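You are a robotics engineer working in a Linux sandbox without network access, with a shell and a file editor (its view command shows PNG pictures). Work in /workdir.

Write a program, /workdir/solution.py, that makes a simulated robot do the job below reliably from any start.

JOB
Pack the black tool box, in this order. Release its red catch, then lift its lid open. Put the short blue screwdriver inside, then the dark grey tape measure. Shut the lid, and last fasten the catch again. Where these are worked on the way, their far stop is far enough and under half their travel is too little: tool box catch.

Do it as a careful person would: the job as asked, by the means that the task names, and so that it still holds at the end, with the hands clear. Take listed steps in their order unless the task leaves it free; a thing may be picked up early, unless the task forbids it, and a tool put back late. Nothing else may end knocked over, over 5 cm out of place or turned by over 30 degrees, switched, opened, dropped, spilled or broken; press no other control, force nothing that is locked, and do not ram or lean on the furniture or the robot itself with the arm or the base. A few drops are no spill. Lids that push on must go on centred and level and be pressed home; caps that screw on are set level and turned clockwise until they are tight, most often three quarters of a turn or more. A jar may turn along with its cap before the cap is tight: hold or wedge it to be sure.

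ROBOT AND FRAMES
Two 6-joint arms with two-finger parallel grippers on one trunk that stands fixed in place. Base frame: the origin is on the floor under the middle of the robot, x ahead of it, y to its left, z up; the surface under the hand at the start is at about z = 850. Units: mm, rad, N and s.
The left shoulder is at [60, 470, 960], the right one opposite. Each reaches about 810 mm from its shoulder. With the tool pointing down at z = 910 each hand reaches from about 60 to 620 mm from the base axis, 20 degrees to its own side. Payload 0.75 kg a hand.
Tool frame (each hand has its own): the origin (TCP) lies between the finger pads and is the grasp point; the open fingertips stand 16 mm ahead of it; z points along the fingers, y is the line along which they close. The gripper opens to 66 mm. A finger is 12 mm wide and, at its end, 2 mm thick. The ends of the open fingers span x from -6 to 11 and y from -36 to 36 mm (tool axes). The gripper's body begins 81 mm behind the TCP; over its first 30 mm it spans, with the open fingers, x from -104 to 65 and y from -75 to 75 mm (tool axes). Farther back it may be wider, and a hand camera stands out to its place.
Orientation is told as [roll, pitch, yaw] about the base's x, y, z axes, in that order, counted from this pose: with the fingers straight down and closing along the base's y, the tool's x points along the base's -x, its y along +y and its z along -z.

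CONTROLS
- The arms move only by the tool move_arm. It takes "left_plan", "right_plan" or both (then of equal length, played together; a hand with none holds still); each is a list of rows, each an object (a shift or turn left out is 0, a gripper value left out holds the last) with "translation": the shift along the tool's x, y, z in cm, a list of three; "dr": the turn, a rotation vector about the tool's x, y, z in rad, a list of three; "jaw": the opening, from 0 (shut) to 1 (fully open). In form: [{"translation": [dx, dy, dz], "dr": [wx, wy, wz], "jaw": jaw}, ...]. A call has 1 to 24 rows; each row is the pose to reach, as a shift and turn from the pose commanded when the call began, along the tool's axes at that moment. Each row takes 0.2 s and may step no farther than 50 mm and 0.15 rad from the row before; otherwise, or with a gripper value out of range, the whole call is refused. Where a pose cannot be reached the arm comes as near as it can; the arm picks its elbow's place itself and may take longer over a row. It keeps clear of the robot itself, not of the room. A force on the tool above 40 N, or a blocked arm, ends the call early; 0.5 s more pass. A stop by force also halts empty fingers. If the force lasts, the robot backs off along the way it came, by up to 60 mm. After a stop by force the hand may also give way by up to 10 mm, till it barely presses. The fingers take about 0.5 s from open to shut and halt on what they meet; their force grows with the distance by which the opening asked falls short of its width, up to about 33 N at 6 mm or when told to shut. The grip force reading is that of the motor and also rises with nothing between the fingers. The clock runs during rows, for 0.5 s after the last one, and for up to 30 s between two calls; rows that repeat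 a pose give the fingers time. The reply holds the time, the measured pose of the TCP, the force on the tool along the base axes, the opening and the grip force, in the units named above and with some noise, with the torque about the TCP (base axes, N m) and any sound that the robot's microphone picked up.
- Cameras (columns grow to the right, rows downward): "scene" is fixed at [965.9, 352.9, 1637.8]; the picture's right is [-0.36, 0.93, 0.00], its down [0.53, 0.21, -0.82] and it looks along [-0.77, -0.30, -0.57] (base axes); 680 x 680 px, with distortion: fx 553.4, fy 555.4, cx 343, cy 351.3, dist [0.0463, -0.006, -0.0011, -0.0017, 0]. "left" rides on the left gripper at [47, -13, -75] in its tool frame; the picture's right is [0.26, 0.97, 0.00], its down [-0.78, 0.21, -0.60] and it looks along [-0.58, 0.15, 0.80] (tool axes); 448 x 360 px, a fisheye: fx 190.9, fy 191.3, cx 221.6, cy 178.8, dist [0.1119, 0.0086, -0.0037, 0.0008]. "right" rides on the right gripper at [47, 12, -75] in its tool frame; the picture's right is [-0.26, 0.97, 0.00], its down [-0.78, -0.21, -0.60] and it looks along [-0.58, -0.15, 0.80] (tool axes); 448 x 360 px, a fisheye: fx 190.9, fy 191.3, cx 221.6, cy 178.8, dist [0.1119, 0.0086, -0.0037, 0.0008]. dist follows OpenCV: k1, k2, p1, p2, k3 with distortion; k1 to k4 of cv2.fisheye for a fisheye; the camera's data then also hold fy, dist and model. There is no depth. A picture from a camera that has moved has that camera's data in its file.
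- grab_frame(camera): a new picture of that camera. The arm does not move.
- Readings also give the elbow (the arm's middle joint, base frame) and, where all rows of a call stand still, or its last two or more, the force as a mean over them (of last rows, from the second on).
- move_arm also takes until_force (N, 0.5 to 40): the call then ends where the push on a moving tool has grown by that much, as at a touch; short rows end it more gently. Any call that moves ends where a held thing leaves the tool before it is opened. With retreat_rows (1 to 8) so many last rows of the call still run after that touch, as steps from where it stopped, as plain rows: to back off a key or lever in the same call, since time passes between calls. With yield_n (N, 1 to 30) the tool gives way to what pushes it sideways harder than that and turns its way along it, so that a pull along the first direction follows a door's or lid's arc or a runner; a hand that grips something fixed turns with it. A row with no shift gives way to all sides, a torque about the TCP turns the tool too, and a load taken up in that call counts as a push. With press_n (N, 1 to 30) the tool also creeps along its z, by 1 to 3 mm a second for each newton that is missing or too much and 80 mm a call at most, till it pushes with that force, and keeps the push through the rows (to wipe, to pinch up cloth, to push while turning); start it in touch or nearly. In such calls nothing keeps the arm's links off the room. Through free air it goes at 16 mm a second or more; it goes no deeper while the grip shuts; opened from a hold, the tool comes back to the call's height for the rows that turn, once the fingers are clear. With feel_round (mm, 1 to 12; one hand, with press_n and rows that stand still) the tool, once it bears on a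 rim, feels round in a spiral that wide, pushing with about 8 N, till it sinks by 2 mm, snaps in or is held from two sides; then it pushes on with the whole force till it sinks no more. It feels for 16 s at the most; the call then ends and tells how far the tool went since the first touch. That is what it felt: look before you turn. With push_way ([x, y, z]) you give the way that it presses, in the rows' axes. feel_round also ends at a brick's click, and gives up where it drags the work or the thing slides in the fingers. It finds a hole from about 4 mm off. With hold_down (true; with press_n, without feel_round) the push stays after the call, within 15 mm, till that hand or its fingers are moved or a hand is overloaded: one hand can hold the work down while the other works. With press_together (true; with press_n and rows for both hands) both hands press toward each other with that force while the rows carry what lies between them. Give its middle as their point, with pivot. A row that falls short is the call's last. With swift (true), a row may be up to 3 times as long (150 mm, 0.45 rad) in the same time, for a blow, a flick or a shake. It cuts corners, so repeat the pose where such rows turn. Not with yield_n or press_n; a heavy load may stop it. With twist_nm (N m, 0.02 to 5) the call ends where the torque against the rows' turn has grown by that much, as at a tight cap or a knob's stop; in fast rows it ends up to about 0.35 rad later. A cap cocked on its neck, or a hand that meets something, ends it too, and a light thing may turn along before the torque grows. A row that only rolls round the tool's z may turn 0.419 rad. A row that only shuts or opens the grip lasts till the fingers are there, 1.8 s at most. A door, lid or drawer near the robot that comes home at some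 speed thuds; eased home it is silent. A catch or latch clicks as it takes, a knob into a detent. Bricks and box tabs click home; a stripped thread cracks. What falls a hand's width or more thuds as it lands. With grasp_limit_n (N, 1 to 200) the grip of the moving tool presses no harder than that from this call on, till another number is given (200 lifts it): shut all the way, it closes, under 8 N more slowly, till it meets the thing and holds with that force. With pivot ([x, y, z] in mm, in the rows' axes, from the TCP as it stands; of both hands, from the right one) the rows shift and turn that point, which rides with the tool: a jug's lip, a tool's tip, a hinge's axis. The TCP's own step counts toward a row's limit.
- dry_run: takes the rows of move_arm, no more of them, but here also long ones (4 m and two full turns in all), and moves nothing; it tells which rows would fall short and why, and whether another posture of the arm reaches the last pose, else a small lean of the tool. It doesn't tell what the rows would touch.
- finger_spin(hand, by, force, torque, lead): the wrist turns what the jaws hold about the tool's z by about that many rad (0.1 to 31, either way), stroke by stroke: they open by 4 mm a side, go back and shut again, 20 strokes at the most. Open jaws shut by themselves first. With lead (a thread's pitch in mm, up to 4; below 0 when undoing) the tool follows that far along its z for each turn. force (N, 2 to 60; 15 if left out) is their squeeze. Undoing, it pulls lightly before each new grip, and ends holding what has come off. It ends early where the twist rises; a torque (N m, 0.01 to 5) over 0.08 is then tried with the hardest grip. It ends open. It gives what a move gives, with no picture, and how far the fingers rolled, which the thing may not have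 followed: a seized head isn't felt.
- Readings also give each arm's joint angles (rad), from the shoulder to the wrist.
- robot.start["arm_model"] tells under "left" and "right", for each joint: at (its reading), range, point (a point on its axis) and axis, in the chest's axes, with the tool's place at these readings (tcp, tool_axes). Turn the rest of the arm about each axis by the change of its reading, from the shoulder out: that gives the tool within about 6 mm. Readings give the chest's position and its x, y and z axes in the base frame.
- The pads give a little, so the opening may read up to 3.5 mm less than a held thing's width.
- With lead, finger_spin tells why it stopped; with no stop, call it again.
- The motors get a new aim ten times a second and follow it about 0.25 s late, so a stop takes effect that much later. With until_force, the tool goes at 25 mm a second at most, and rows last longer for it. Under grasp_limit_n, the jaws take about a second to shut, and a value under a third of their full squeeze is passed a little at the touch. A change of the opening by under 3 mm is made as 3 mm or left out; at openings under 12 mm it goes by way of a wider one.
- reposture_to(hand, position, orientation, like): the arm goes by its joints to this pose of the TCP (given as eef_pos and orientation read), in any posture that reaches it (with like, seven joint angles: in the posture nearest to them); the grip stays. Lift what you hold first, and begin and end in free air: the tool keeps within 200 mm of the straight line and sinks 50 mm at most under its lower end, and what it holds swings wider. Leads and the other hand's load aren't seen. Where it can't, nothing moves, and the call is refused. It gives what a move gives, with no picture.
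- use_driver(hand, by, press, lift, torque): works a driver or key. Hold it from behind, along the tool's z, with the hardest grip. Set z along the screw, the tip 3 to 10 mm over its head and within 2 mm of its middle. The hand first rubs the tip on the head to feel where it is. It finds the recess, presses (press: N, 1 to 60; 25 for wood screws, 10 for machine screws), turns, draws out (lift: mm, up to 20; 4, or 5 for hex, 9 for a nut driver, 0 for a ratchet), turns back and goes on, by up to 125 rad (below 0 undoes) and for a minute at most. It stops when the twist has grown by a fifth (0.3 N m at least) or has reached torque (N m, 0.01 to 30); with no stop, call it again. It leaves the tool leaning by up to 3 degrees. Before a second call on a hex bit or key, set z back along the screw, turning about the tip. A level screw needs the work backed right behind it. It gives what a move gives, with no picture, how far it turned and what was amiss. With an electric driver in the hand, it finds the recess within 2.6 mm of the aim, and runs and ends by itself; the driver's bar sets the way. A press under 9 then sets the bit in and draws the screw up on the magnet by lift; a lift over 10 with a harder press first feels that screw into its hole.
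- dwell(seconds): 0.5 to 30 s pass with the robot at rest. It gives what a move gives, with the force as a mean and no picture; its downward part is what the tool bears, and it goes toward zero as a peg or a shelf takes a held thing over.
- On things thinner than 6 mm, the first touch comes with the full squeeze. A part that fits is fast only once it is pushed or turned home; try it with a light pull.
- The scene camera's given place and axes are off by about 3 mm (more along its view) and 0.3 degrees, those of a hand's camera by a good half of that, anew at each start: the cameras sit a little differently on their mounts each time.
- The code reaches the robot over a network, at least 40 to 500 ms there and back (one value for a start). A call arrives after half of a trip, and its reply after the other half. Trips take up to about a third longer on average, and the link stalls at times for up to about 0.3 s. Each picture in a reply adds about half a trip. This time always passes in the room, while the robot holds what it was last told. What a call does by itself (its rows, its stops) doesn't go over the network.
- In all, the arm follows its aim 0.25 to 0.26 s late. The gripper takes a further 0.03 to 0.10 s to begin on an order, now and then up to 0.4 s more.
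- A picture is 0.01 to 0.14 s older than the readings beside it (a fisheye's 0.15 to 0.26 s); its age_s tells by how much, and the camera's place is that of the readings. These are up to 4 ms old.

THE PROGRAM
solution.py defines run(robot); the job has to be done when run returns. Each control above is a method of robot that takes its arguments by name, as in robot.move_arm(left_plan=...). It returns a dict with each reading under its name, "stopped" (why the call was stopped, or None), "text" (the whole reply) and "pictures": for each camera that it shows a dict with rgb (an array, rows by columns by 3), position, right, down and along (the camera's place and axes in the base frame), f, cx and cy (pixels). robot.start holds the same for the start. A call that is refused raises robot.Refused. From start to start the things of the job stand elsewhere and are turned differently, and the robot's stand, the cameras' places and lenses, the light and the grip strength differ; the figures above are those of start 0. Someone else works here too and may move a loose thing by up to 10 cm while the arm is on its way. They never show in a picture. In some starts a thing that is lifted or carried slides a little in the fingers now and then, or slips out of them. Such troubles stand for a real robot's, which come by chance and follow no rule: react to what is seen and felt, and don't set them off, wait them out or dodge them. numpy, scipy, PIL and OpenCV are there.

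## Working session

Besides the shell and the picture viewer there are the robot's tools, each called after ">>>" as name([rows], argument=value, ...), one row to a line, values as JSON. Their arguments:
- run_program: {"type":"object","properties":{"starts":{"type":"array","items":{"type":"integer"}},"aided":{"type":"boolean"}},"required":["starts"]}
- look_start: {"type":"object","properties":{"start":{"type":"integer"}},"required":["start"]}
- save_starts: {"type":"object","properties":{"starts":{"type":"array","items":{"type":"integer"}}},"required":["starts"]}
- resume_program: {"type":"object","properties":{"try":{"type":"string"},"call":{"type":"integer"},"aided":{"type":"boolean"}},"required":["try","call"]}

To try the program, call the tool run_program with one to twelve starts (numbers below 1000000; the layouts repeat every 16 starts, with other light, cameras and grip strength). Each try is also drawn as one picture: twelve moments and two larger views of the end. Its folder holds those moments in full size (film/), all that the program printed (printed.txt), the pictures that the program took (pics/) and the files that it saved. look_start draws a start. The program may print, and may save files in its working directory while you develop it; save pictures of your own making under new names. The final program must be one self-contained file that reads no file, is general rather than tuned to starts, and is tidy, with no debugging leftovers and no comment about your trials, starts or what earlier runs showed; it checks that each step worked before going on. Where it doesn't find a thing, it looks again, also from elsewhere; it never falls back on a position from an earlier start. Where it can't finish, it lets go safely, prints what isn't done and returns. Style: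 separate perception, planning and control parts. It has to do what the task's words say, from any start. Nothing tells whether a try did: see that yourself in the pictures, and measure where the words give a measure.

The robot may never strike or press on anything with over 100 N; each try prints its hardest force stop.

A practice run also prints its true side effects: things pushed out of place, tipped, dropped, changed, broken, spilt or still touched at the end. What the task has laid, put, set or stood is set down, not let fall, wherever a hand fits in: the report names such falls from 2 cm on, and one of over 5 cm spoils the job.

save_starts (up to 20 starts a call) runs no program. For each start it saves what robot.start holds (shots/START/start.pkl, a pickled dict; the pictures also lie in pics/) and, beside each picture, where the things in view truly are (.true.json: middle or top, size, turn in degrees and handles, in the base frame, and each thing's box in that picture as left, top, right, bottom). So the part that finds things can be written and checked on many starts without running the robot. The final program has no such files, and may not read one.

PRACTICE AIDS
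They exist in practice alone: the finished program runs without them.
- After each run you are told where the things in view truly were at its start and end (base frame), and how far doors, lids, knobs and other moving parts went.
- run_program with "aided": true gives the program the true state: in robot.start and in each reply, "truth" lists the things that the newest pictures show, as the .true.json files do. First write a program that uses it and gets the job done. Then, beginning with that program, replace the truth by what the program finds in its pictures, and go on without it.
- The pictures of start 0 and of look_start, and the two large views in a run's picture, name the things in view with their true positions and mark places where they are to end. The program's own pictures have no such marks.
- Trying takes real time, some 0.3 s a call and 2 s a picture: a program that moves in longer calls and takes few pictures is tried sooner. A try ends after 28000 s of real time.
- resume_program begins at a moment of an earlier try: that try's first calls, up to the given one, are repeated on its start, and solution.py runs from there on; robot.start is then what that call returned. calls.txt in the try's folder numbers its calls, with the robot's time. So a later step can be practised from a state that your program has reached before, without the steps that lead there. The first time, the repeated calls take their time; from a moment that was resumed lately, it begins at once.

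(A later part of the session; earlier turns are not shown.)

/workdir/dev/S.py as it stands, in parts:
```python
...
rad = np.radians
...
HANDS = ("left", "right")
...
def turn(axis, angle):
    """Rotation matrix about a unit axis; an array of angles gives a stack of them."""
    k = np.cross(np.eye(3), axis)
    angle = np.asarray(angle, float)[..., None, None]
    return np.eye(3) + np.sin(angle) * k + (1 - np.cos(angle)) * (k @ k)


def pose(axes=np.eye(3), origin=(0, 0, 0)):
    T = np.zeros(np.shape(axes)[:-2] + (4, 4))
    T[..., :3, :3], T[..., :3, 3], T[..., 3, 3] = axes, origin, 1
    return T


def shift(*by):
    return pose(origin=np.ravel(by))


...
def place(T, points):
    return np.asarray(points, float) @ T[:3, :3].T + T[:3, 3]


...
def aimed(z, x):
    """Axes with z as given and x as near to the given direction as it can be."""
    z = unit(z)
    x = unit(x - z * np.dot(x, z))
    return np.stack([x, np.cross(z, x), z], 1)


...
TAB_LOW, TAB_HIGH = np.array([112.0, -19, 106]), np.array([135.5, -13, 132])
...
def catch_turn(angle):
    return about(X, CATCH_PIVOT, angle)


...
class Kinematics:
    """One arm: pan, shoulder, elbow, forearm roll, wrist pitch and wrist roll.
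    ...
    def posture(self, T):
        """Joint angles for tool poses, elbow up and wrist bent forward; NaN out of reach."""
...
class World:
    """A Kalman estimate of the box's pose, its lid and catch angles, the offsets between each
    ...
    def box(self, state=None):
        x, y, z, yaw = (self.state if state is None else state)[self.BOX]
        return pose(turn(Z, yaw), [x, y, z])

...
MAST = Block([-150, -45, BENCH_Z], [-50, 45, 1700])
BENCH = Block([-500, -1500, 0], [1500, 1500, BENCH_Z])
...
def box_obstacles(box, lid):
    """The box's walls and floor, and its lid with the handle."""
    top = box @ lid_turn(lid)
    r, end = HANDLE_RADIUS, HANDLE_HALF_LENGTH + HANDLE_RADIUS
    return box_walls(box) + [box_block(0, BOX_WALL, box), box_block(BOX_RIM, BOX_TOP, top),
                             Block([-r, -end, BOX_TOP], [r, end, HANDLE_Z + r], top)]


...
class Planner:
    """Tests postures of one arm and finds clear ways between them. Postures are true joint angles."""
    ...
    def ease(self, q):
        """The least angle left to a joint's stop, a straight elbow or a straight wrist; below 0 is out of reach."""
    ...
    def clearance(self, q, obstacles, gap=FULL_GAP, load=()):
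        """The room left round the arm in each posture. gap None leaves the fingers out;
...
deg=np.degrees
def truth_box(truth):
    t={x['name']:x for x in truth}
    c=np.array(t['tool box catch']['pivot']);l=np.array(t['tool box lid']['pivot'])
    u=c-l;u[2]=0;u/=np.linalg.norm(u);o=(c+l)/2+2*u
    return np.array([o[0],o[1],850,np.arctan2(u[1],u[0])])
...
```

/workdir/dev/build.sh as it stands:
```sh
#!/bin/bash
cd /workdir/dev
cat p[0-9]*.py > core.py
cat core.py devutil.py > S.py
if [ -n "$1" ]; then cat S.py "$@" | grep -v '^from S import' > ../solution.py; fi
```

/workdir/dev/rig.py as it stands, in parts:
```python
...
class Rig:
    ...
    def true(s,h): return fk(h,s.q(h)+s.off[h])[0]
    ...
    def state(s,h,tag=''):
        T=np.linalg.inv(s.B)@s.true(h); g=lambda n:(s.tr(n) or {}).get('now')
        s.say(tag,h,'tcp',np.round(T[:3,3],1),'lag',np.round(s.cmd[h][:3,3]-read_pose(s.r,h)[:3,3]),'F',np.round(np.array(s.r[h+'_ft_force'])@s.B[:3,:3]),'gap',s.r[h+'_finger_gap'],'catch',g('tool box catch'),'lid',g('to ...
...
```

```bash
cd /workdir/dev; cat p2a_camera.py p2b_world.py
```

```text
# ======================================================================================
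# Perception: pictures
# ======================================================================================

def finger_outline(gap, side):
    """Corners of one finger's hull in the tool frame."""
    rings = [(16, -3, 9, 0, 2.5), (-15, -12, 18, 0, 15), (-45, -21, 27, 3, 27), (-60, -25, 31, 4, 28),
             (-80, -20, 26, 4, 28)]
    return np.array([[x, side * (gap / 2 + y), z] for z, x0, x1, y0, y1 in rings
                     for x in (x0, x1) for y in (y0, y1)], float)


class View:
    """A picture with its lens, its nominal place, and the arm's state when it was taken."""

    def __init__(self, name, picture, tool=None, q=None, gap=None):
        self.name, self.lens, self.q = name, picture, q
        self.frame = pose(np.stack([picture[k] for k in ("right", "down", "along")], 1), picture["position"])
        self.rgb = np.asarray(picture["rgb"], np.float32)
        height, width = self.rgb.shape[:2]
        self.usable = np.zeros((height, width), np.uint8)
        self.usable[2:-2, 2:-2] = 1
        self.mount = None if tool is None else inverse(tool) @ self.frame
        if tool is not None:
            self._mask_hand(gap)
        self._slopes = {}

    def _mask_hand(self, gap):
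        """Leaves out the fingers, the gripper's body and the fisheye's dark corners."""
        rows, cols = np.indices(self.usable.shape)
        rays = self.rays(np.stack([cols, rows], -1))
        hidden = (rays[..., 2] < np.cos(rad(61.5))) | (rays @ self.mount[2, :3] < 0.17)
        hidden = hidden.astype(np.uint8)
        for side in (1, -1):
            corners = finger_outline(gap, side)
            for ring in range(0, len(corners) - 4, 4):
                hull = self.project(place(inverse(self.mount), corners[ring:ring + 8]))
                cv2.fillConvexPoly(hidden, cv2.convexHull(np.round(hull).astype(np.int32)), 1)
        self.usable[cv2.dilate(hidden, np.ones((9, 9), np.uint8)) > 0] = 0

    def project(self, points):
        """Pixels of points given in the camera's frame."""
        x, y, z = np.moveaxis(points, -1, 0)
        k = self.lens["dist"]
        if self.lens["model"] == "fisheye":
            r = np.hypot(x, y) + 1e-9
            t = np.minimum(np.arctan2(r, z), 1.7)
            scale = t * np.polyval([k[3], k[2], k[1], k[0], 1], t * t) / r
            a, b = x * scale, y * scale
        else:
            x, y = x / np.maximum(z, 1), y / np.maximum(z, 1)
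            r2 = np.minimum(x * x + y * y, 2)
            scale = np.polyval([k[4], k[1], k[0], 1], r2)
            a = x * scale + 2 * k[2] * x * y + k[3] * (r2 + 2 * x * x)
            b = y * scale + k[2] * (r2 + 2 * y * y) + 2 * k[3] * x * y
        return np.stack([self.lens["f"] * a + self.lens["cx"], self.lens["fy"] * b + self.lens["cy"]], -1)

    def rays(self, pixels):
        """Unit directions of pixels in the camera's frame."""
        focal, k = np.array([self.lens["f"], self.lens["fy"]]), self.lens["dist"]
        flat = (np.asarray(pixels, float) - [self.lens["cx"], self.lens["cy"]]) / focal
        if self.lens["model"] == "fisheye":
            r = np.linalg.norm(flat, axis=-1, keepdims=True) + 1e-9
            table = np.linspace(0, 1.7, 400)
            t = np.interp(r, table * np.polyval([k[3], k[2], k[1], k[0], 1], table ** 2), table)
            return np.concatenate([flat * np.sin(t) / r, np.cos(t)], -1)
        ray = np.concatenate([flat, np.ones(flat.shape[:-1] + (1,))], -1)
        for _ in range(6):
            ray[..., :2] += (pixels - self.project(ray)) / focal
        return unit(ray)

    def channel(self, kind):
        """Log brightness or redness, both nearly free of exposure."""
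        r, g, b = np.moveaxis(self.rgb, -1, 0)
        if kind == "red":
            return np.clip((r - np.maximum(g, 0.9 * b)) / (r + 40), 0, 0.3) * 3
        return np.log((r + g + b) / 3 + 20)

    def slopes(self, kind):
        if kind not in self._slopes:
            image = self.channel(kind)
            self._slopes[kind] = [ndimage.gaussian_filter(image, 1.0, order=o) * self.usable for o in ((0, 1), (1, 0))]
        return self._slopes[kind]


def sample(image, pixels):
    return ndimage.map_coordinates(image, [pixels[..., 1], pixels[..., 0]], order=1, cval=0, output=float)


# ======================================================================================
# Perception: where the box is, and where the hands truly are
# ======================================================================================

BODY, LID, CATCH = range(3)
Marks = namedtuple("Marks", "point along outward part")


def block_edges(block, eye, part, outline_only=False):
    """Points on the edges of a block that face the eye; outward is set on its outline."""
    marks, axes = [], block.frame[:3, :3].T
    for a in range(3):
        b, c = (a + 1) % 3, (a + 2) % 3
        for first, second in [(s * axes[b], t * axes[c]) for s in (1, -1) for t in (1, -1)]:
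            middle = block.frame[:3, 3] + first * block.half[b] + second * block.half[c]
            facing = [(eye - middle) @ normal > 0 for normal in (first, second)]
            if not any(facing) or (outline_only and all(facing)):
                continue
            steps = np.arange(-block.half[a] + 2, block.half[a] - 1, 2.0)
            outward = 0 * first if all(facing) else first + second
            marks += [(middle + axes[a] * s, axes[a], outward, part) for s in steps]
    return marks


def rod_edges(start, end, radius, eye, part):
    along = unit(np.subtract(end, start))
    side = unit(np.cross(along, eye - start))
    return [(start + along * s + side * radius * k, along, 0 * side, part)
            for k in (1, -1) for s in np.arange(0, np.linalg.norm(np.subtract(end, start)), 2.0)]


def part_frames(lid, catch):
    return np.stack([np.eye(4), lid_turn(lid), catch_turn(catch)])


def box_marks(eye, lid, catch, with_tab=True):
    """The box's edges that can be seen from the eye, each in the frame of its own part."""
    frames = part_frames(lid, catch)
    lid_eye, catch_eye = (place(inverse(frames[part]), eye) for part in (LID, CATCH))
    if lid < rad(2):
        solids = [box_block(0, BOX_TOP)]
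        marks = block_edges(solids[0], eye, BODY)
    else:
        solids = [box_block(0, BOX_RIM), box_block(BOX_RIM, BOX_TOP, frames[LID])]
        marks = block_edges(solids[0], eye, BODY) + block_edges(box_block(BOX_RIM, BOX_TOP), lid_eye, LID)
    end, bend = HANDLE_HALF_LENGTH, 14
    marks += rod_edges(np.array([0, bend - end, HANDLE_Z]), [0, end - bend, HANDLE_Z], HANDLE_RADIUS, lid_eye, LID)
    for y in (end, -end):
        marks += rod_edges(np.array([0, y, BOX_TOP + 3]), [0, y, HANDLE_Z - bend], HANDLE_RADIUS, lid_eye, LID)
    if with_tab:
        marks += block_edges(Block(TAB_LOW, TAB_HIGH), catch_eye, CATCH, outline_only=True)
    marks = Marks(*map(np.array, zip(*marks)))
    points = carried(frames, marks.part, marks.point)
    return pick(marks, ~np.any([solid.hides(eye, points) for solid in solids], 0))


def pick(marks, which):
    return Marks(*(field[which] for field in marks))


def carried(frames, part, points):
    return np.einsum("nij,nj->ni", frames[part, :3, :3], points) + frames[part, :3, 3]


def edge_candidates(view, pixels, normal, darker_inside, red, reach, count=8):
    """For each mark, the strongest picture edges across it: their offsets and weights."""
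    offsets = np.arange(-reach, reach + 0.25, 0.5)
    probe = pixels[:, None] + offsets[:, None] * normal[:, None]
    gx, gy = (sample(g, probe) for g in view.slopes("grey"))
    if red.any():
        gx[red], gy[red] = (-sample(g, probe[red]) for g in view.slopes("red"))
    signed = gx * normal[:, :1] + gy * normal[:, 1:]
    across, along = np.abs(signed), np.abs(gx * normal[:, 1:] - gy * normal[:, :1])
    before, after = np.roll(across, 1, 1), np.roll(across, -1, 1)
    peak = (across > before) & (across >= after) & (across > 0.012)
    peak[:, [0, -1]] = False
    weight = peak * across / (across + 0.03) * np.clip(1 - (2 * along / (across + 1e-6)) ** 2, 0, 1)
    weight *= np.where(darker_inside[:, None] & (signed < 0), np.where(red, 0, 0.6)[:, None], 1)
    exact = offsets + 0.25 * (after - before) / np.maximum(2 * across - after - before, 1e-9)
    best = np.argsort(-weight, 1)[:, :count]
    return np.take_along_axis(exact, best, 1), np.take_along_axis(weight, best, 1)


def best_alignment(slope, offset, weight, worth, prior, reach, tries, spread):
    """The step, in units of the prior's deviation, that lays most marks on picture edges.

    slope gives each mark's motion in pixels per unit step. Many random steps are scored,
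    and the best are refined under a tolerance that narrows.
    """
    grid, rows = np.arange(-reach, reach + 0.25, 0.5), np.arange(len(slope))
    rng, size = np.random.default_rng(0), slope.shape[1]
    steps = np.vstack([np.zeros((1, size)), rng.normal(size=(tries, size)) * spread])

    def cells(steps):
        return np.clip(np.round((steps @ slope.T + reach) * 2).astype(int), 0, len(grid) - 1)

    for tolerance, keep in ((5, 200), (3, 100), (2, 40), (1.2, 10), (1, 1)) if tries else ((1.2, 1),):
        tolerance = min(tolerance, reach / 4 + 0.3)
        pull = weight[:, :, None] * np.exp(-0.5 * ((offset[:, :, None] - grid) / tolerance) ** 2)
        target, pull = np.take_along_axis(offset, pull.argmax(1), 1), pull.max(1)
        pull[:, [0, -1]] = 0
        score = pull[rows, cells(steps)] @ worth - 0.5 * ((steps + prior) ** 2).sum(1)
        steps = steps[np.argsort(-score)[:keep]]
        for _ in range(4):
            at = cells(steps)
            w = pull[rows, at] * worth / tolerance ** 2
            information = (slope.T * w[:, None, :]) @ slope + np.eye(size)
            steps = np.linalg.solve(information, ((w * target[rows, at]) @ slope - prior)[..., None])[..., 0]
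    return steps[0], information[0], pull[rows, cells(steps)][0]


Fit = namedtuple("Fit", "state spread share score surprise")


class World:
    """A Kalman estimate of the box's pose, its lid and catch angles, the offsets between each
    arm's joint readings and its true joint angles, and the error of each camera's mount."""

    BOX, LID_ANGLE, CATCH_ANGLE = slice(0, 4), 4, 5
    OFFSETS = {"left": slice(6, 12), "right": slice(12, 18)}
    MOUNTS = {"left": slice(18, 24), "right": slice(24, 30), "scene": slice(30, 36)}

    def __init__(self, kinematics):
        self.kinematics = kinematics
        self.state, self.spread = np.zeros(36), np.zeros((36, 36))
        self.assume(self.BOX, [0, 0, BENCH_Z, 0], [1, 1, 1, 1])
        self.assume(self.LID_ANGLE, 0, 1e-4)
        self.assume(self.CATCH_ANGLE, 0, rad(1))
        self.assume(self.MOUNTS["scene"], 0, [4, 4, 6] + [rad(0.35)] * 3)
        for hand in HANDS:
            self.assume(self.MOUNTS[hand], 0, [1, 1, 1.5] + [rad(0.2)] * 3)
            self.spread[self.OFFSETS[hand], self.OFFSETS[hand]] = self._offset_prior(kinematics[hand])

    @staticmethod
    def _offset_prior(kinematics):
        """Joint offsets may turn the hand by degrees, but shift a hanging tool only a little."""
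        q = rad([0, 0, 90, 0, 90, 0])
        slope = (kinematics.tool(q + 1e-4 * np.eye(6))[:, :3, 3] - kinematics.tool(q)[:3, 3]).T / 1e-4
        return inverse(np.diag(rad([2, 1.5, 1.5, 5, 3, 3]) ** -2.0) + slope.T @ slope / 8.0 ** 2)

    def assume(self, where, value, deviation):
        """Sets part of the state afresh."""
        index = np.atleast_1d(np.arange(len(self.state))[where])
        self.state[index] = value
        self.spread[index, :] = self.spread[:, index] = 0
        self.spread[index, index] = np.square(deviation)

    def loosen(self, where, deviation):
        index = np.atleast_1d(np.arange(len(self.state))[where])
        self.spread[index, index] += np.square(deviation)

    def box(self, state=None):
        x, y, z, yaw = (self.state if state is None else state)[self.BOX]
        return pose(turn(Z, yaw), [x, y, z])

    @property
    def lid(self):
        return self.state[self.LID_ANGLE]

    @property
    def catch(self):
        return self.state[self.CATCH_ANGLE]

    def offsets(self, hand):
        return self.state[self.OFFSETS[hand]]

    def camera(self, view, state=None):
        """The true pose of a view's camera."""
        state = self.state if state is None else state
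        error = state[self.MOUNTS[view.name]]
        frame = view.frame
        if view.name in HANDS:
            frame = self.kinematics[view.name].tool(view.q + state[self.OFFSETS[view.name]]) @ view.mount
        return frame @ pose(Rotation.from_rotvec(error[3:]).as_matrix(), error[:3])

    def box_to_camera(self, view, state=None):
        return inverse(self.camera(view, state)) @ self.box(state)

    def _pixels(self, view, state, part, points):
        frames = self.box_to_camera(view, state) @ part_frames(state[self.LID_ANGLE], state[self.CATCH_ANGLE])
        return view.project(carried(frames, part, points))

    def _measure(self, view, state, reach, with_tab):
        """The marks in one view, evenly spaced in the picture, and the edges found across them."""
        eye = inverse(self.box_to_camera(view, state))[:3, 3]
        marks = box_marks(eye, state[self.LID_ANGLE], state[self.CATCH_ANGLE], with_tab)
        pixels, ahead, outside = (self._pixels(view, state, marks.part, marks.point + step)
                                  for step in (0, marks.along, marks.outward))
        stride = 2 * np.linalg.norm(ahead - pixels, axis=1)
        keep = np.diff(np.floor(np.cumsum(stride) / 4), prepend=0) > 0
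        near = cv2.dilate(view.usable, np.ones((reach, reach), np.uint8)) if reach > 20 else view.usable
        keep &= sample(near, pixels) > 0.99
        marks, pixels = pick(marks, keep), pixels[keep]
        normal = unit((ahead[keep] - pixels)[:, ::-1] * [1, -1])
        side = ((outside[keep] - pixels) * normal).sum(1)
        normal[side < 0] *= -1
        return marks, pixels, normal, edge_candidates(view, pixels, normal, side != 0, marks.part == CATCH, reach)

    def fit(self, views, with_tab=True, tries=4000):
        """Aligns the box's model with the edges in the views; None if too little of it shows."""
        used = np.zeros(len(self.state), bool)
        used[:6] = True
        for view in views:
            used[self.MOUNTS[view.name]] = True
            if view.name in HANDS:
                used[self.OFFSETS[view.name]] = True
        root = np.linalg.cholesky(self.spread[np.ix_(used, used)])
        basis = np.linalg.solve(root, self.spread[used]).T
        total = np.zeros(used.sum())
        for reach, count, spread in ((44, tries, 1.0), (12, tries // 4, 0.25), (5, 0, 0), (4, 0, 0)):
            state, found = self.state + basis @ total, []
            for view in views:
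                marks, pixels, normal, (offset, weight) = self._measure(view, state, reach, with_tab)
                slope = [((self._pixels(view, state + 0.01 * b, marks.part, marks.point) - pixels) * normal).sum(1)
                         for b in basis.T]
                found.append((100 * np.transpose(slope), offset, weight, np.where(marks.part == CATCH, 1.5, 0.5)))
            slope, offset, weight, worth = map(np.concatenate, zip(*found))
            if len(slope) < 30:
                return None
            step, information, hit = best_alignment(slope, offset, weight, worth, total, reach, count, spread)
            total = total + step
        spread = self.spread - basis @ (np.eye(len(total)) - inverse(information)) @ basis.T
        return Fit(self.state + basis @ total, spread, np.mean(hit > 0.15), hit @ worth, np.linalg.norm(total))

    def accept(self, fit):
        self.state, self.spread = fit.state.copy(), fit.spread.copy()

    def agreement(self, view, state, tolerance=3.0, with_tab=False):
        """How many of the model's marks lie near a picture edge, and how many are in view."""
        offset, weight = self._measure(view, state, int(2 * tolerance + 1), with_tab)[3]
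        return (weight * np.exp(-0.5 * (offset / tolerance) ** 2)).max(1, initial=0).sum(), len(weight)

    def on_level(self, view, pixels, z):
        """Where the sight lines of pixels meet the level plane at height z."""
        camera = self.camera(view)
        rays = view.rays(pixels) @ camera[:3, :3].T
        return camera[:3, 3] + rays * (z - camera[2, 3]) / np.minimum(rays[..., 2:], -1e-6)

    def find_box(self, view):
        """Searches a view for the box with its lid shut: every red spot is tried as the
        catch's tab, with the box turned every way about it."""
        labels, count = ndimage.label((ndimage.gaussian_filter(view.channel("red"), 0.7) > 0.5) & (view.usable > 0))
        tab = place(catch_turn(self.catch), (TAB_LOW + TAB_HIGH) / 2)
        guesses = []
        for label in range(1, count + 1):
            pixels = np.argwhere(labels == label)[:, ::-1]
            spot = self.on_level(view, pixels.mean(0), BENCH_Z + tab[2])
            area = len(pixels) * (np.linalg.norm(spot - view.frame[:3, 3]) / view.lens["f"]) ** 2
            r, g, b = view.rgb[labels == label].mean(0)
            if not (40 < area < 1500 and 0 < spot[0] < 750 and abs(spot[1]) < 450 and g - b < 0.4 * (r - g)):
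                continue
            for yaw in rad(np.arange(-180, 180, 3.0)):
                state = self.state.copy()
                state[self.BOX] = [*(spot - turn(Z, yaw) @ tab)[:2], BENCH_Z, yaw]
                guesses.append((self.agreement(view, state, 4.0)[0], state[self.BOX]))
        before, fits = Fit(self.state.copy(), self.spread.copy(), 0, 0, 0), []
        for _, guess in sorted(guesses, key=lambda g: -g[0])[:6]:
            self.assume(self.BOX, guess, [10, 10, 1, rad(3)])
            fits.append(self.fit([view], tries=1000))
            self.accept(before)
        return max(filter(None, fits), key=lambda fit: fit.score, default=None)
```

```bash
cd /workdir/dev; cat p3a_planning.py p4_control.py devutil.py; ls /workdir /workdir/runs /workdir/shots/0 /workdir/shots/0/pics
```

```text
# ======================================================================================
# Planning: what the arms can reach, and ways between postures
# ======================================================================================

FULL_GAP = 66.0
MAST = Block([-150, -45, BENCH_Z], [-50, 45, 1700])
BENCH = Block([-500, -1500, 0], [1500, 1500, BENCH_Z])


def hand_blocks(hand, frame=np.eye(4)):
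    """The gripper's body in the tool frame: rail, motor, bracket, fisheye and wrist."""
    y = -12 if hand == "left" else 12
    return [Block(low, high, frame) for low, high in (
        ([-35, -76, -107], [30, 76, -80]), ([-60, -22, -142], [20, 22, -107]), ([-112, -24, -146], [-58, 24, -100]),
        ([30, y - 11, -98], [65, y + 11, -74]), ([-42, -42, -215], [42, 42, -142]))]


def surface_points(block, spacing=18):
    grid = np.stack(np.meshgrid(*[np.linspace(-h, h, int(2 * h / spacing) + 2) for h in block.half]), -1).reshape(-1, 3)
    return place(block.frame, grid[np.isclose(np.abs(grid), block.half).any(1)])


BODY_POINTS = {hand: np.vstack([surface_points(block) for block in hand_blocks(hand)]) for hand in HANDS}


def finger_points(gap):
    rings = np.concatenate([finger_outline(gap, side).reshape(-1, 4, 3) for side in (1, -1)], 1)
    return np.concatenate([np.linspace(a, b, 4) for a, b in zip(rings, rings[1:])]).reshape(-1, 3)


def arm_blocks(kinematics, q):
    """An arm at rest, as an obstacle for the other."""
    elbow, wrist, tool = kinematics.links(q)
    blocks = hand_blocks(kinematics.hand, tool) + [Block([-25, -60, -80], [30, 60, 16], tool)]
    for a, b in ((kinematics.shoulder, elbow), (elbow, wrist)):
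        frame = pose(aimed(b - a, np.cross(b - a, Z) + 1e-6 * X), a)
        blocks.append(Block([-55, -45, -40], [55, 45, np.linalg.norm(b - a) + 20], frame))
    return blocks


def box_obstacles(box, lid):
    """The box's walls and floor, and its lid with the handle."""
    top = box @ lid_turn(lid)
    r, end = HANDLE_RADIUS, HANDLE_HALF_LENGTH + HANDLE_RADIUS
    return box_walls(box) + [box_block(0, BOX_WALL, box), box_block(BOX_RIM, BOX_TOP, top),
                             Block([-r, -end, BOX_TOP], [r, end, HANDLE_Z + r], top)]


def catch_obstacle(box):
    return Block([BOX_HALF_DEPTH, -60, 75], [TAB_HIGH[0], 16, BOX_TOP], box)


class Planner:
    """Tests postures of one arm and finds clear ways between them. Postures are true joint angles."""

    def __init__(self, kinematics, world):
        self.kinematics, self.world, self.hand = kinematics, world, kinematics.hand

    def ease(self, q):
        """The least angle left to a joint's stop, a straight elbow or a straight wrist; below 0 is out of reach."""
        read = np.atleast_2d(q) - self.world.offsets(self.hand)
        low = np.maximum(self.kinematics.low + rad(4), rad([-150, -90, 32, -160, 16, -180]))
        high = np.minimum(self.kinematics.high - rad(4), rad([150, 90, 160, 160, 180, 180]))
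        if np.isnan(read).any() or np.abs(np.diff(read, axis=0)).max(initial=0) > np.pi:
            return -np.pi
        return min((read - low).min(), (high - read).min())

    def clearance(self, q, obstacles, gap=FULL_GAP, load=()):
        """The room left round the arm in each posture. gap None leaves the fingers out;
        load holds points of a carried thing, in the tool frame."""
        elbow, wrist, tool = self.kinematics.links(np.atleast_2d(q))
        own = np.vstack([BODY_POINTS[self.hand], np.reshape(load, (-1, 3))] + ([] if gap is None else [finger_points(gap)]))
        t = np.linspace(0, 1, 11)[:, None]
        shoulder = self.kinematics.shoulder
        points = np.concatenate([own @ np.swapaxes(tool[:, :3, :3], 1, 2) + tool[:, None, :3, 3],
                                 shoulder + t[4:] * (elbow - shoulder)[:, None],
                                 elbow[:, None] + t * (wrist - elbow)[:, None]], 1)
        radius = np.r_[np.zeros(len(own)), 35, 35, 35, 40, 55, 60, 60, 60, 60, 60, 50, 40, 35, 35, 40, 45, 45, 45]
        return np.min([(block.distance(points) - radius).min(1) for block in obstacles], 0)

    def way(self, start, goal, obstacles, gap=FULL_GAP, load=(), room=30.0):
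        """Postures from start to goal that keep the given room, or as much as the two ends have."""
        ends = self.clearance([start, goal], obstacles, gap, load)
        tips = self.kinematics.tool([start, goal])[:, :3, 3]

        def clear(a, b):
            q = np.linspace(a, b, int(np.abs((b - a) * [600, 600, 400, 250, 250, 150]).max() / 20) + 2)
            from_ends = np.linalg.norm(self.kinematics.tool(q)[:, None, :3, 3] - tips, axis=2)
            need = np.minimum(room, (ends - 2 + 0.15 * from_ends).min(1))
            return all((self.clearance(q[k::4], obstacles, gap, load) >= need[k::4]).all() for k in range(min(4, len(q))))

        if clear(start, goal):
            return [goal]
        rng = np.random.default_rng(0)
        trees, reach = ([[start]], [[goal]]), rad([18, 14, 16, 18, 18, 18])
        for attempt in range(1500):
            mine, other = trees[attempt % 2], trees[1 - attempt % 2]
            branch = mine[rng.integers(len(mine)) if rng.random() < 0.6 else 0]
            via = branch[-1] + rng.normal(size=6) * reach + rad([0, -6, -6, 0, 4, 0])
            via += rng.uniform(0, 0.4) * (other[0][0] - via)
            if self.ease(via) < 0 or self.clearance(via, obstacles, gap, load)[0] < room or not clear(branch[-1], via):
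                continue
            mine.append(branch + [via])
            for link in sorted(other, key=lambda b: np.abs(b[-1] - via).sum())[:2]:
                if clear(via, link[-1]):
                    chain = mine[-1] + link[::-1]
                    return self._shortened(chain[::-1] if attempt % 2 else chain, clear)[1:]
        raise Trouble(f"no clear way for the {self.hand} arm")

    @staticmethod
    def _shortened(chain, clear):
        for k in range(len(chain) - 2, 0, -1):
            if clear(chain[k - 1], chain[k + 1]):
                del chain[k]
        return chain


# ======================================================================================
# Control
# ======================================================================================

class Arm:
    """Moves one arm along true postures, making up for its joint offsets, sag and friction."""

    ROWS, ROW_MM, ROW_RAD = 24, 46.0, 0.138

    def __init__(self, link, kinematics, world):
        self.link, self.kinematics, self.world, self.hand = link, kinematics, world, kinematics.hand
        self.command = self.read_tool
        self.heading = np.zeros(6)

    @property
    def read_tool(self):
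        reply = self.link.reply
        axes = Rotation.from_euler("xyz", reply[self.hand + "_orientation"]).as_matrix() @ turn(Y, np.pi)
        return pose(axes, reply[self.hand + "_eef_pos"])

    @property
    def read_q(self):
        return self.kinematics.read(self.link.reply)

    @property
    def q(self):
        return self.read_q + self.world.offsets(self.hand)

    @property
    def tool(self):
        return self.kinematics.tool(self.q)

    @property
    def gap(self):
        return self.link.reply[self.hand + "_finger_gap"]

    def view(self):
        return View(self.hand, self.link.picture(self.hand), self.kinematics.tool(self.read_q), self.read_q, self.gap)

    def _lead(self, q):
        """How far the command has to lead the joints at this posture, going the way they head."""
        wrist = self.kinematics.links(q)[1] - self.kinematics.shoulder
        lever = np.hypot(wrist[0], wrist[1]) / 500
        sag = np.array([0, 0.35 - 1.75 * lever, -0.25, 0, -0.25, 0])
        friction = np.array([0.15, 0.15 + 0.85 * lever, 0.35, 0.15, 0.2, 0.15])
        return rad(sag + friction * self.heading)

    def _head(self, step):
        self.heading = np.clip(self.heading + step / rad(0.3), -1, 1)

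    def _paced(self, postures, speed):
        """The way through the postures, one posture a row, easing in and out."""
        q = np.vstack([np.linspace(a, b, 12)[:-1] for a, b in zip(postures, postures[1:])] + [postures[-1]])
        tools = self.kinematics.tool(q)
        mm = np.linalg.norm(np.diff(tools[:, :3, 3], axis=0), axis=1)
        angle = np.linalg.norm(rotvec(np.swapaxes(tools[:-1, :3, :3], 1, 2) @ tools[1:, :3, :3]), axis=1)
        done = np.r_[0, np.cumsum(np.max([mm, 300 * angle, 200 * np.abs(np.diff(q, axis=0)).max(1)], 0) + 1e-9)]
        pace = np.ones(int(done[-1] / speed) + 2)
        pace[[0, -1]] = 0.5
        at = np.cumsum(pace) / pace.sum() * done[-1]
        return np.transpose([np.interp(at, done, column) for column in q.T])

    def follow(self, postures, speed=36.0, gap=None, **options):
        """Goes through the postures at speed mm a row. False if the arm was stopped on the way."""
        before, aims = self.read_q, []
        for q in self._paced(np.vstack([self.q, *postures]), speed) - self.world.offsets(self.hand):
            self._head(q - before)
            aims.append(self.kinematics.tool(q + self._lead(q)))
            before = q
        return self._play(aims + aims[-1:], gap, options)

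    def settle(self, target, within=2.0, tries=4):
        """Trims the command until the tool rests at the target pose; gives the distance left."""
        goal = self.kinematics.posture(target)
        for _ in range(tries):
            distance, angle = apart(self.tool, target)
            if distance < within and angle < rad(1.5):
                break
            step, before = np.clip(goal - self.q, -0.04, 0.04), self._lead(self.read_q)
            self._head(np.where(np.abs(step) > rad(0.15), 2 * step, 0))
            q = self.kinematics.posture(self.command) + step + 0.8 * (self._lead(self.read_q) - before)
            if np.isnan(q).any() or not self._play([self.kinematics.tool(q)] * 2, None, {}):
                break
        return apart(self.tool, target)[0]

    def set_gap(self, gap, rows=3, **options):
        self._play([self.command] * rows, gap, options)

    def _play(self, aims, gap, options):
        poses = [self.command]
        for aim in aims:
            distance, angle = apart(poses[-1], aim)
            poses += line(poses[-1], aim, 25) if distance > self.ROW_MM or angle > self.ROW_RAD else [aim]
        for part in np.array_split(poses[1:], -(-(len(poses) - 1) // self.ROWS)):
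            jaw = {} if gap is None else {"jaw": float(np.clip(gap / FULL_GAP, 0, 1))}
            rows = [{"translation": (step[:3, 3] / 10).tolist(), "dr": rotvec(step[:3, :3]).tolist(), **jaw}
                    for step in inverse(self.command) @ part]
            reply = self.link.call("move_arm", **{self.hand + "_plan": rows}, **options)
            self.command = part[-1]
            if reply["stopped"] or "out of reach" in reply["text"]:
                self.command = self.read_tool
                return False
        return True


class Link:
    """The line to the robot; keeps the newest readings."""

    def __init__(self, robot):
        self.robot, self.reply = robot, robot.start

    def call(self, name, **arguments):
        self.reply = getattr(self.robot, name)(**arguments)
        return self.reply

    def picture(self, camera):
        return self.robot.grab_frame(camera=camera)["pictures"][camera]


import pickle, time, glob, json, sys
np.set_printoptions(suppress=True,linewidth=200)
deg=np.degrees
def truth_box(truth):
    t={x['name']:x for x in truth}
    c=np.array(t['tool box catch']['pivot']);l=np.array(t['tool box lid']['pivot'])
    u=c-l;u[2]=0;u/=np.linalg.norm(u);o=(c+l)/2+2*u
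    return np.array([o[0],o[1],850,np.arctan2(u[1],u[0])])
def thing(truth,n):
    for x in truth or []:
        if x['name']==n: return x
    return {}
def read_tool(r,h): return pose(Rotation.from_euler('xyz',r[h+'_orientation']).as_matrix()@np.diag([-1.,1,-1]), r[h+'_eef_pos'])
def gam(v,s=1):
    im=(255*(v.rgb/255.)**0.7).astype(np.uint8)
    return im if s==1 else cv2.resize(im,None,fx=s,fy=s,interpolation=cv2.INTER_CUBIC)
def drawfit(w,v,state=None,s=1):
    state=w.state if state is None else state
    im=gam(v,s); m,p,n,(o,wt)=w._measure(v,state,4,True)
    hit=(wt*np.exp(-.5*o**2)).max(1) if len(p) else []
    for a,h in zip(p,hit): cv2.circle(im,tuple(np.round((a+.5)*s-.5).astype(int)),1,(0,255,0) if h>.15 else (255,0,0),-1)
    return im
def sheet(ims,n,name='/workdir/tmp/a.png'):
    H=max(i.shape[0] for i in ims);W=max(i.shape[1] for i in ims)
    ims=[np.pad(i,((0,H-i.shape[0]),(0,W-i.shape[1]),(0,0))) for i in ims]
    while len(ims)%n: ims.append(np.zeros_like(ims[0]))
    cv2.imwrite(name,np.vstack([np.hstack(ims[i:i+n]) for i in range(0,len(ims),n)])[...,::-1])
/workdir:
dev
pics
runs
shots
solution.py
start0
tmp

/workdir/runs:
002_start3
003_start12
003_start22
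003_start3
004_start3
005_start25
005_start3
006_start12

/workdir/shots/0:
pics
start.pkl

/workdir/shots/0/pics:
000_left.json
000_left.png
000_left.true.json
000_right.json
000_right.png
000_right.true.json
000_scene.json
000_scene.png
000_scene.true.json
```

```bash
cd /workdir/dev; cat t.py; cat e4.py; python3 -c "
import json
for x in json.load(open('/workdir/shots/0/pics/000_scene.true.json')) : print(x)
" | cut -c1-600 | head -30
```

```text
from S import *
for s in (0,4,9,11):
    st=pickle.load(open(f'../shots/{s}/start.pkl','rb'));K={h:Kinematics(h,st) for h in HANDS}; w=World(K); v=View('scene',st['pictures']['scene'])
    print(w.on_level(v,np.array({0:(380,343),4:(101,524),9:(1337-680,446),11:(0,0)}[s],float),835))
def catch_pose(B,phi,beta,flip,a):
    R=turn(X,rad(phi))@aimed([-np.sin(rad(beta)),0,-np.cos(rad(beta))],flip*X)
    return B@pose(R,place(catch_turn(rad(a)),[127,-16,121]))
for s in range(16):
    st=pickle.load(open(f'../shots/{s}/start.pkl','rb')); tb=truth_box(json.load(open(f'../shots/{s}/pics/000_scene.true.json'))['things'])
    K={h:Kinematics(h,st) for h in HANDS}; w=World(K); w.state[:4]=tb; B=w.box(); obs=box_obstacles(B,0)+[MAST,BENCH]
    out=[]
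    for h in HANDS:
        P=Planner(K[h],w)
        for phi in (25,35,45):
            for beta in (15,25,35,50):
                for flip in (1,-1):
                    T=np.array([catch_pose(B,phi,beta,flip,a)@shift(0,0,-b) for a,b in ((0,50),(0,0),(35,0),(70,0),(70,50))]); q=K[h].posture(T); e=P.ease(q)
                    if e>0:
                        c=P.clearance(q,obs,30).min()
                        if c>8 and phi==35: out.append(f'{h[0]}b{beta}f{flip}:{deg(e):.0f}/{c:.0f}')
    print(s,' '.join(out))
from rig import *
def run(robot):
    g=Rig(robot); cam=robot.start['pictures']['scene']; h='right'
    g.home('left'); g.home(h)
    p=np.array([400,-100,1200.]); a=p-cam['position']; a/=np.linalg.norm(a)
    z=Y-a*(a@Y); z/=np.linalg.norm(z); p=p+z*60
    for x in (np.cross(a,z),-a):
        R=aim(z,x)
        if R[2,0]>0 and x@a>-.5: R=aim(z,-x)
        if x@a<-.5: R=aim(z,a)
        g.go(h,pose(R,p),jaw=66); g.pic('scene','gr'); g.jaw(h,0); g.pic('scene','gr')
    g.go(h,pose(DOWN,[400,-520,1000]),jaw=66)
    for j in (66,50,33,16,0):
        g.jaw(h,j); g.pic(h,'fing')
    g.save()
time_s
things
```

View /workdir/start0/pics/000_scene.png

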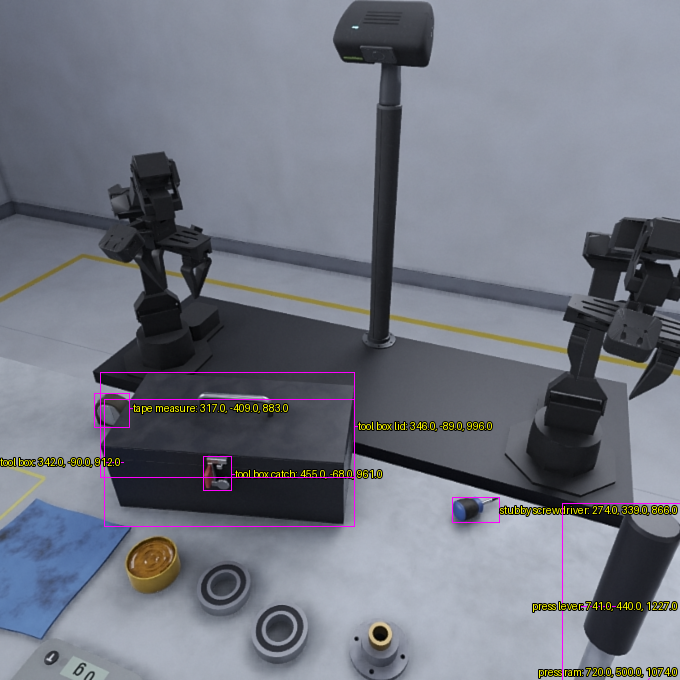

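```bash
cd /workdir/dev; sed -i 's/^MAST = .*/MAST = Block([-250, -45, BENCH_Z], [-150, 55, 1700])/' p3a_planning.py
cat > p3b_strokes.py <<'E'
# ======================================================================================
# Planning: strokes on the catch and the lid, as tool poses in the box's frame
# ======================================================================================

CATCH_GAP = 44.0


def catch_stroke(axes, slant, start, end):
    """One finger's inner face sweeps the tab from one angle to another and a little beyond.

    The fingers lie in the plane that the tab has at the angle slant. Gives the poses from
    a place in free air, by the tab, to the end of the push.
    """
    way = np.sign(end - start)
    face = TAB_HIGH[1] if way > 0 else TAB_LOW[1]
    to_tip = axes[:, 2] * 16 + turn(X, slant) @ Y * way * CATCH_GAP / 2

    def at(angle, off=0.0):
        overlap = max(0.0, way * (slant - angle))
        tip_z = 119 - 8 * min(1.0, overlap / rad(20))
        tip = [124, face + way * (off + min((TAB_HIGH[2] - tip_z) * np.tan(min(overlap, 1.0)), 18)), tip_z]
        return pose(axes, place(catch_turn(angle), tip) - to_tip)

    poses = [at(start, 9)] + [at(angle) for angle in np.linspace(start, end, 8)] + [at(end, -5)]
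    return np.array([poses[0] @ shift(0, 0, -55)] + poses)


def catch_strokes(start, end):
    """All ways to hold the hand for a stroke on the catch, each with a cost."""
    for slant in (30, 40, 50, 60):
        for lean in (14, 20, 28, 38, 50):
            for flip in (1, -1):
                axes = turn(X, rad(slant)) @ aimed(-turn(Y, rad(lean)) @ Z, flip * X)
                yield abs(slant - 40) / 20 + abs(lean - 28) / 20, catch_stroke(axes, rad(slant), start, end), (slant, lean, flip)


E
./build.sh
cat > t.py <<'E'
from S import *
for s in range(16):
    st=pickle.load(open(f'../shots/{s}/start.pkl','rb')); tb=truth_box(json.load(open(f'../shots/{s}/pics/000_scene.true.json'))['things'])
    K={h:Kinematics(h,st) for h in HANDS}; w=World(K); w.state[:4]=tb; B=w.box(); obs=box_obstacles(B,0)+[MAST,BENCH]
    for a,b in ((0,70),(70,0)):
        out=[]
        for h in HANDS:
            P=Planner(K[h],w)
            for cost,T,tag in catch_strokes(rad(a),rad(b)):
                q=K[h].posture(B@T); e=P.ease(q)
                if e>-.2:
                    c=P.clearance(q,obs,CATCH_GAP).min()
                    out.append((min(deg(e),20)/10+min(c,14)/4-cost,f'{h[0]}{tag}:{deg(e):.0f}/{c:.0f}'))
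        print(s,a,' '.join(x[1] for x in sorted(out)[::-1][:5]))
print(deg(K['left'].low),deg(K['left'].high))
E
python3 t.py
```

```text
0 0 r(60, 14, -1):13/-13 r(50, 14, -1):3/-12 r(60, 14, 1):-8/-14
0 70 r(40, 14, 1):-11/7 r(50, 14, -1):6/-1 r(40, 14, -1):-11/1 r(60, 14, -1):14/-8 r(50, 14, 1):-8/-4
1 0 l(40, 38, -1):27/17 l(30, 28, 1):24/21 l(40, 28, 1):15/14 l(50, 38, -1):25/17 l(30, 38, 1):30/22
1 70 l(40, 28, 1):16/19 l(40, 38, -1):28/17 l(30, 28, 1):25/21 l(30, 20, 1):20/19 l(40, 38, 1):15/22
2 0 l(40, 50, -1):15/18 l(30, 14, 1):17/13 l(30, 50, 1):18/22 l(30, 50, -1):18/18 l(30, 20, 1):10/21
2 70 l(40, 50, -1):17/18 l(30, 50, 1):20/22 l(30, 50, -1):20/18 l(30, 14, 1):17/13 l(30, 20, 1):11/19
3 0 l(40, 50, -1):28/18 l(30, 38, 1):16/22 l(30, 38, -1):16/17 l(40, 38, -1):11/17 l(50, 50, -1):27/18
3 70 l(40, 50, -1):28/18 l(30, 38, 1):18/22 l(30, 38, -1):18/17 l(40, 38, -1):12/17 l(30, 28, 1):10/21
4 0 l(40, 38, -1):25/17 l(30, 28, 1):22/21 l(40, 28, 1):13/14 l(50, 38, -1):24/17 l(30, 38, 1):28/22
4 70 l(40, 38, -1):26/17 l(30, 28, 1):23/21 l(40, 28, 1):14/19 l(50, 38, -1):24/17 l(30, 38, 1):31/22
5 0 l(40, 38, -1):16/17 l(30, 28, 1):15/21 l(30, 38, 1):23/22 l(30, 38, -1):23/17 l(40, 50, -1):32/18
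5 70 l(40, 38, -1):18/17 l(40, 38, 1):17/22 l(30, 28, 1):17/21 l(30, 38, 1):25/22 l(30, 38, -1):25/17
6 0 l(40, 50, -1):26/18 l(30, 38, 1):17/22 l(30, 38, -1):17/17 l(30, 28, 1):11/21 l(40, 38, 1):10/22
6 70 l(30, 38, 1):19/22 l(30, 38, -1):19/17 l(40, 50, -1):27/18 l(30, 28, 1):14/21 l(40, 38, 1):12/22
7 0 r(40, 28, 1):21/14 l(40, 28, 1):27/14 r(40, 38, 1):26/22 r(40, 38, -1):26/17 r(30, 28, 1):28/21
7 70 r(40, 28, 1):23/19 l(40, 28, 1):26/19 r(40, 28, -1):23/13 r(40, 38, 1):28/22 r(40, 38, -1):28/17
8 0 l(40, 50, -1):26/18 l(50, 50, -1):26/18 l(30, 50, -1):28/18 l(30, 38, 1):14/22 l(30, 38, -1):14/17
8 70 l(40, 50, -1):26/18 l(30, 38, 1):15/22 l(30, 38, -1):15/17 l(40, 38, -1):10/17 l(50, 50, -1):25/18
9 0 l(40, 50, -1):19/18 l(30, 50, -1):21/18 l(50, 50, -1):20/18 l(30, 14, 1):13/13 l(30, 50, 1):15/22
9 70 l(40, 50, -1):20/18 l(30, 50, -1):23/18 l(50, 50, -1):18/18 l(30, 50, 1):17/22 l(30, 38, 1):10/22
10 0 l(40, 38, -1):23/17 l(30, 28, 1):17/21 l(30, 38, 1):21/22 l(30, 38, -1):27/17 l(40, 50, -1):26/18
10 70 l(40, 38, -1):23/17 l(30, 28, 1):17/21 l(50, 38, -1):20/17 l(30, 38, 1):22/22 l(30, 38, -1):27/17
11 0 l(40, 50, -1):20/18 l(30, 28, 1):11/21 l(30, 14, 1):19/13 l(30, 20, 1):14/21 l(30, 50, 1):24/22
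11 70 l(40, 50, -1):21/18 l(30, 28, 1):14/21 l(30, 20, 1):16/19 r(40, 50, 1):18/22 r(40, 50, -1):18/18
12 0 r(30, 14, 1):2/13 r(30, 14, -1):2/9 r(40, 20, 1):-3/7 r(40, 14, -1):16/-0 r(60, 28, -1):-7/9
12 70 r(40, 20, 1):2/12 r(30, 14, 1):3/13 r(40, 20, -1):2/7 r(60, 28, -1):1/9 r(40, 14, -1):16/1
13 0 r(30, 20, -1):22/15 r(40, 28, -1):18/10 r(50, 28, -1):26/9 r(30, 28, 1):4/21 r(30, 28, -1):4/16
13 70 r(40, 28, -1):20/13 r(50, 28, -1):26/9 r(30, 28, 1):8/21 r(30, 28, -1):8/15 r(40, 28, 1):2/19
14 0 l(40, 50, -1):28/18 l(30, 38, 1):18/22 l(30, 38, -1):18/17 l(40, 38, -1):12/17 l(30, 28, 1):11/21
14 70 l(30, 38, 1):20/22 l(30, 38, -1):20/17 l(40, 50, -1):29/18 l(40, 38, 1):14/22 l(40, 38, -1):14/17
15 0 l(40, 38, -1):17/17 l(30, 38, 1):21/22 l(30, 38, -1):21/17 l(40, 50, -1):25/18 l(50, 38, -1):17/17
15 70 l(40, 38, -1):18/17 l(30, 38, 1):22/22 l(30, 38, -1):22/17 l(40, 50, -1):30/18 l(30, 28, 1):12/21
[-175.00021824 -103.99986123    2.00019566 -175.00021824 -105.00024554 -175.00021824] [175.00021824  69.9999727  178.00022526 175.00021824 125.99972169 175.00021824]
```

```bash
cd /workdir/dev; cat > t.py <<'E'
from S import *
for s in (0,12):
    st=pickle.load(open(f'../shots/{s}/start.pkl','rb')); tb=truth_box(json.load(open(f'../shots/{s}/pics/000_scene.true.json'))['things'])
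    K={h:Kinematics(h,st) for h in HANDS}; w=World(K); w.state[:4]=tb; B=w.box(); obs=box_obstacles(B,0)+[MAST,BENCH]
    print(s,tb,deg(tb[3]),K['right'].shoulder,K['right'].lengths,deg(K['right'].crank))
    h='right';P=Planner(K[h],w)
    for cost,T,tag in catch_strokes(0,rad(70)):
        if tag[1]>28 or tag[2]<0: continue
        q=K[h].posture(B@T); wr=(B@T@shift(0,0,-200))[:,:3,3]-K[h].shoulder
        print(tag,np.linalg.norm(wr,axis=1)[[0,1,5,-1]].round(),deg(q[[0,1,-1]]).round().tolist(), P.clearance(q,obs,CATCH_GAP)[[0,1,5,-1]].round())
E
python3 t.py
```

```text
0 [345.93065972 -88.97793385 850.           0.26409223] 15.13136991165132 [  59.906 -470.112  960.   ] [305.86142287 300.0389808  199.71234313] 11.22117569803616
(30, 14, 1) [624. 605. 595. 586.] [[30.0, nan, nan, nan, nan, nan], [33.0, 58.0, 19.0, 34.0, 105.0, -158.0], [29.0, 50.0, 41.0, 32.0, 96.0, -168.0]] [nan  7. 13. 13.]
(30, 20, 1) [647. 624. 614. 606.] [[30.0, nan, nan, nan, nan, nan], [33.0, nan, nan, nan, nan, nan], [29.0, 64.0, 15.0, 35.0, 112.0, -161.0]] [ nan  nan  nan -12.]
(30, 28, 1) [677. 648. 639. 631.] [[30.0, nan, nan, nan, nan, nan], [32.0, nan, nan, nan, nan, nan], [29.0, nan, nan, nan, nan, nan]] [nan nan nan nan]
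(40, 14, 1) [608. 592. 583. 575.] [[27.0, nan, nan, nan, nan, nan], [31.0, 52.0, 36.0, 42.0, 95.0, -167.0], [26.0, 49.0, 48.0, 41.0, 92.0, -176.0]] [nan 13. 13.  2.]
(40, 20, 1) [632. 612. 603. 595.] [[27.0, nan, nan, nan, nan, nan], [31.0, nan, nan, nan, nan, nan], [26.0, 57.0, 33.0, 42.0, 103.0, -171.0]] [nan nan  8.  7.]
(40, 28, 1) [664. 638. 629. 622.] [[27.0, nan, nan, nan, nan, nan], [31.0, nan, nan, nan, nan, nan], [26.0, nan, nan, nan, nan, nan]] [nan nan nan nan]
(50, 14, 1) [593. 580. 573. 565.] [[24.0, 52.0, 35.0, 51.0, 99.0, -172.0], [29.0, 50.0, 45.0, 51.0, 90.0, -175.0], [24.0, 49.0, 53.0, 50.0, 90.0, 176.0]] [ 27.   9.   4. -13.]
(50, 20, 1) [618. 601. 594. 587.] [[25.0, nan, nan, nan, nan, nan], [29.0, 60.0, 26.0, 53.0, 102.0, -168.0], [24.0, 56.0, 40.0, 51.0, 99.0, -179.0]] [ nan   2.   8. -12.]
(50, 28, 1) [651. 628. 621. 614.] [[25.0, nan, nan, nan, nan, nan], [29.0, nan, nan, nan, nan, nan], [24.0, nan, nan, nan, nan, nan]] [nan nan nan nan]
(60, 14, 1) [580. 570. 565. 559.] [[22.0, 51.0, 45.0, 60.0, 95.0, 179.0], [27.0, 50.0, 51.0, 61.0, 88.0, 176.0], [22.0, 50.0, 57.0, 60.0, 90.0, 169.0]] [ 15. -12. -14. -14.]
(60, 20, 1) [607. 592. 587. 581.] [[22.0, nan, nan, nan, nan, nan], [27.0, 58.0, 36.0, 61.0, 97.0, -178.0], [22.0, 57.0, 45.0, 59.0, 98.0, 174.0]] [ nan  -8. -11. -11.]
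(60, 28, 1) [641. 620. 615. 609.] [[23.0, nan, nan, nan, nan, nan], [27.0, nan, nan, nan, nan, nan], [23.0, nan, nan, nan, nan, nan]] [nan nan nan nan]
12 [353.99309152 -97.33390904 850.           0.08314123] 4.763641690726178 [  59.906 -470.012  960.   ] [305.86305759 299.97869924 199.70943894] 11.229614001005594
(30, 14, 1) [594. 577. 564. 553.] [[26.0, 46.0, 34.0, 33.0, 101.0, -156.0], [30.0, 44.0, 47.0, 33.0, 90.0, -159.0], [25.0, 40.0, 59.0, 33.0, 85.0, -167.0]] [34. 13. 13. 13.]
(30, 20, 1) [617. 596. 582. 573.] [[26.0, nan, nan, nan, nan, nan], [29.0, 52.0, 32.0, 35.0, 101.0, -156.0], [25.0, 46.0, 49.0, 34.0, 95.0, -165.0]] [nan 21. 21. 21.]
(30, 28, 1) [645. 620. 606. 598.] [[25.0, nan, nan, nan, nan, nan], [28.0, nan, nan, nan, nan, nan], [25.0, 57.0, 30.0, 37.0, 109.0, -160.0]] [nan nan nan 21.]
(40, 14, 1) [574. 562. 549. 539.] [[24.0, 41.0, 48.0, 42.0, 92.0, -165.0], [27.0, 42.0, 55.0, 42.0, 84.0, -168.0], [23.0, 39.0, 66.0, 43.0, 81.0, -176.0]] [32. 13. 13.  2.]
(40, 20, 1) [598. 581. 568. 559.] [[23.0, 52.0, 30.0, 45.0, 104.0, -160.0], [27.0, 48.0, 44.0, 44.0, 93.0, -165.0], [22.0, 45.0, 57.0, 43.0, 90.0, -174.0]] [40. 21. 21.  7.]
(40, 28, 1) [629. 607. 594. 585.] [[23.0, nan, nan, nan, nan, nan], [27.0, nan, nan, nan, nan, nan], [22.0, 54.0, 41.0, 44.0, 103.0, -170.0]] [nan nan 21. 14.]
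(50, 14, 1) [555. 547. 536. 527.] [[21.0, 39.0, 58.0, 51.0, 87.0, -176.0], [25.0, 41.0, 62.0, 52.0, 80.0, -177.0], [20.0, 40.0, 70.0, 53.0, 80.0, 174.0]] [ 27.   9.   4. -13.]
(50, 20, 1) [581. 568. 557. 548.] [[20.0, 48.0, 44.0, 52.0, 96.0, -171.0], [25.0, 47.0, 52.0, 53.0, 89.0, -174.0], [20.0, 45.0, 62.0, 52.0, 88.0, 177.0]] [ 40.  14.   8. -12.]
(50, 28, 1) [614. 595. 584. 575.] [[21.0, nan, nan, nan, nan, nan], [25.0, 57.0, 33.0, 54.0, 102.0, -168.0], [20.0, 53.0, 48.0, 52.0, 99.0, -178.0]] [nan 18. 14. -5.]
(60, 14, 1) [540. 535. 527. 518.] [[18.0, 40.0, 65.0, 61.0, 85.0, 173.0], [23.0, 42.0, 67.0, 63.0, 79.0, 172.0], [18.0, 41.0, 74.0, 62.0, 80.0, 165.0]] [ 15. -12. -14. -14.]
(60, 20, 1) [567. 556. 548. 540.] [[18.0, 47.0, 53.0, 61.0, 93.0, 178.0], [23.0, 47.0, 58.0, 62.0, 87.0, 176.0], [18.0, 46.0, 65.0, 61.0, 88.0, 168.0]] [ 18.  -8. -11. -11.]
(60, 28, 1) [601. 585. 577. 568.] [[19.0, 62.0, 25.0, 63.0, 107.0, -170.0], [23.0, 56.0, 42.0, 62.0, 98.0, -178.0], [19.0, 54.0, 52.0, 60.0, 98.0, 173.0]] [ 21.  -3.  -6. -14.]
```

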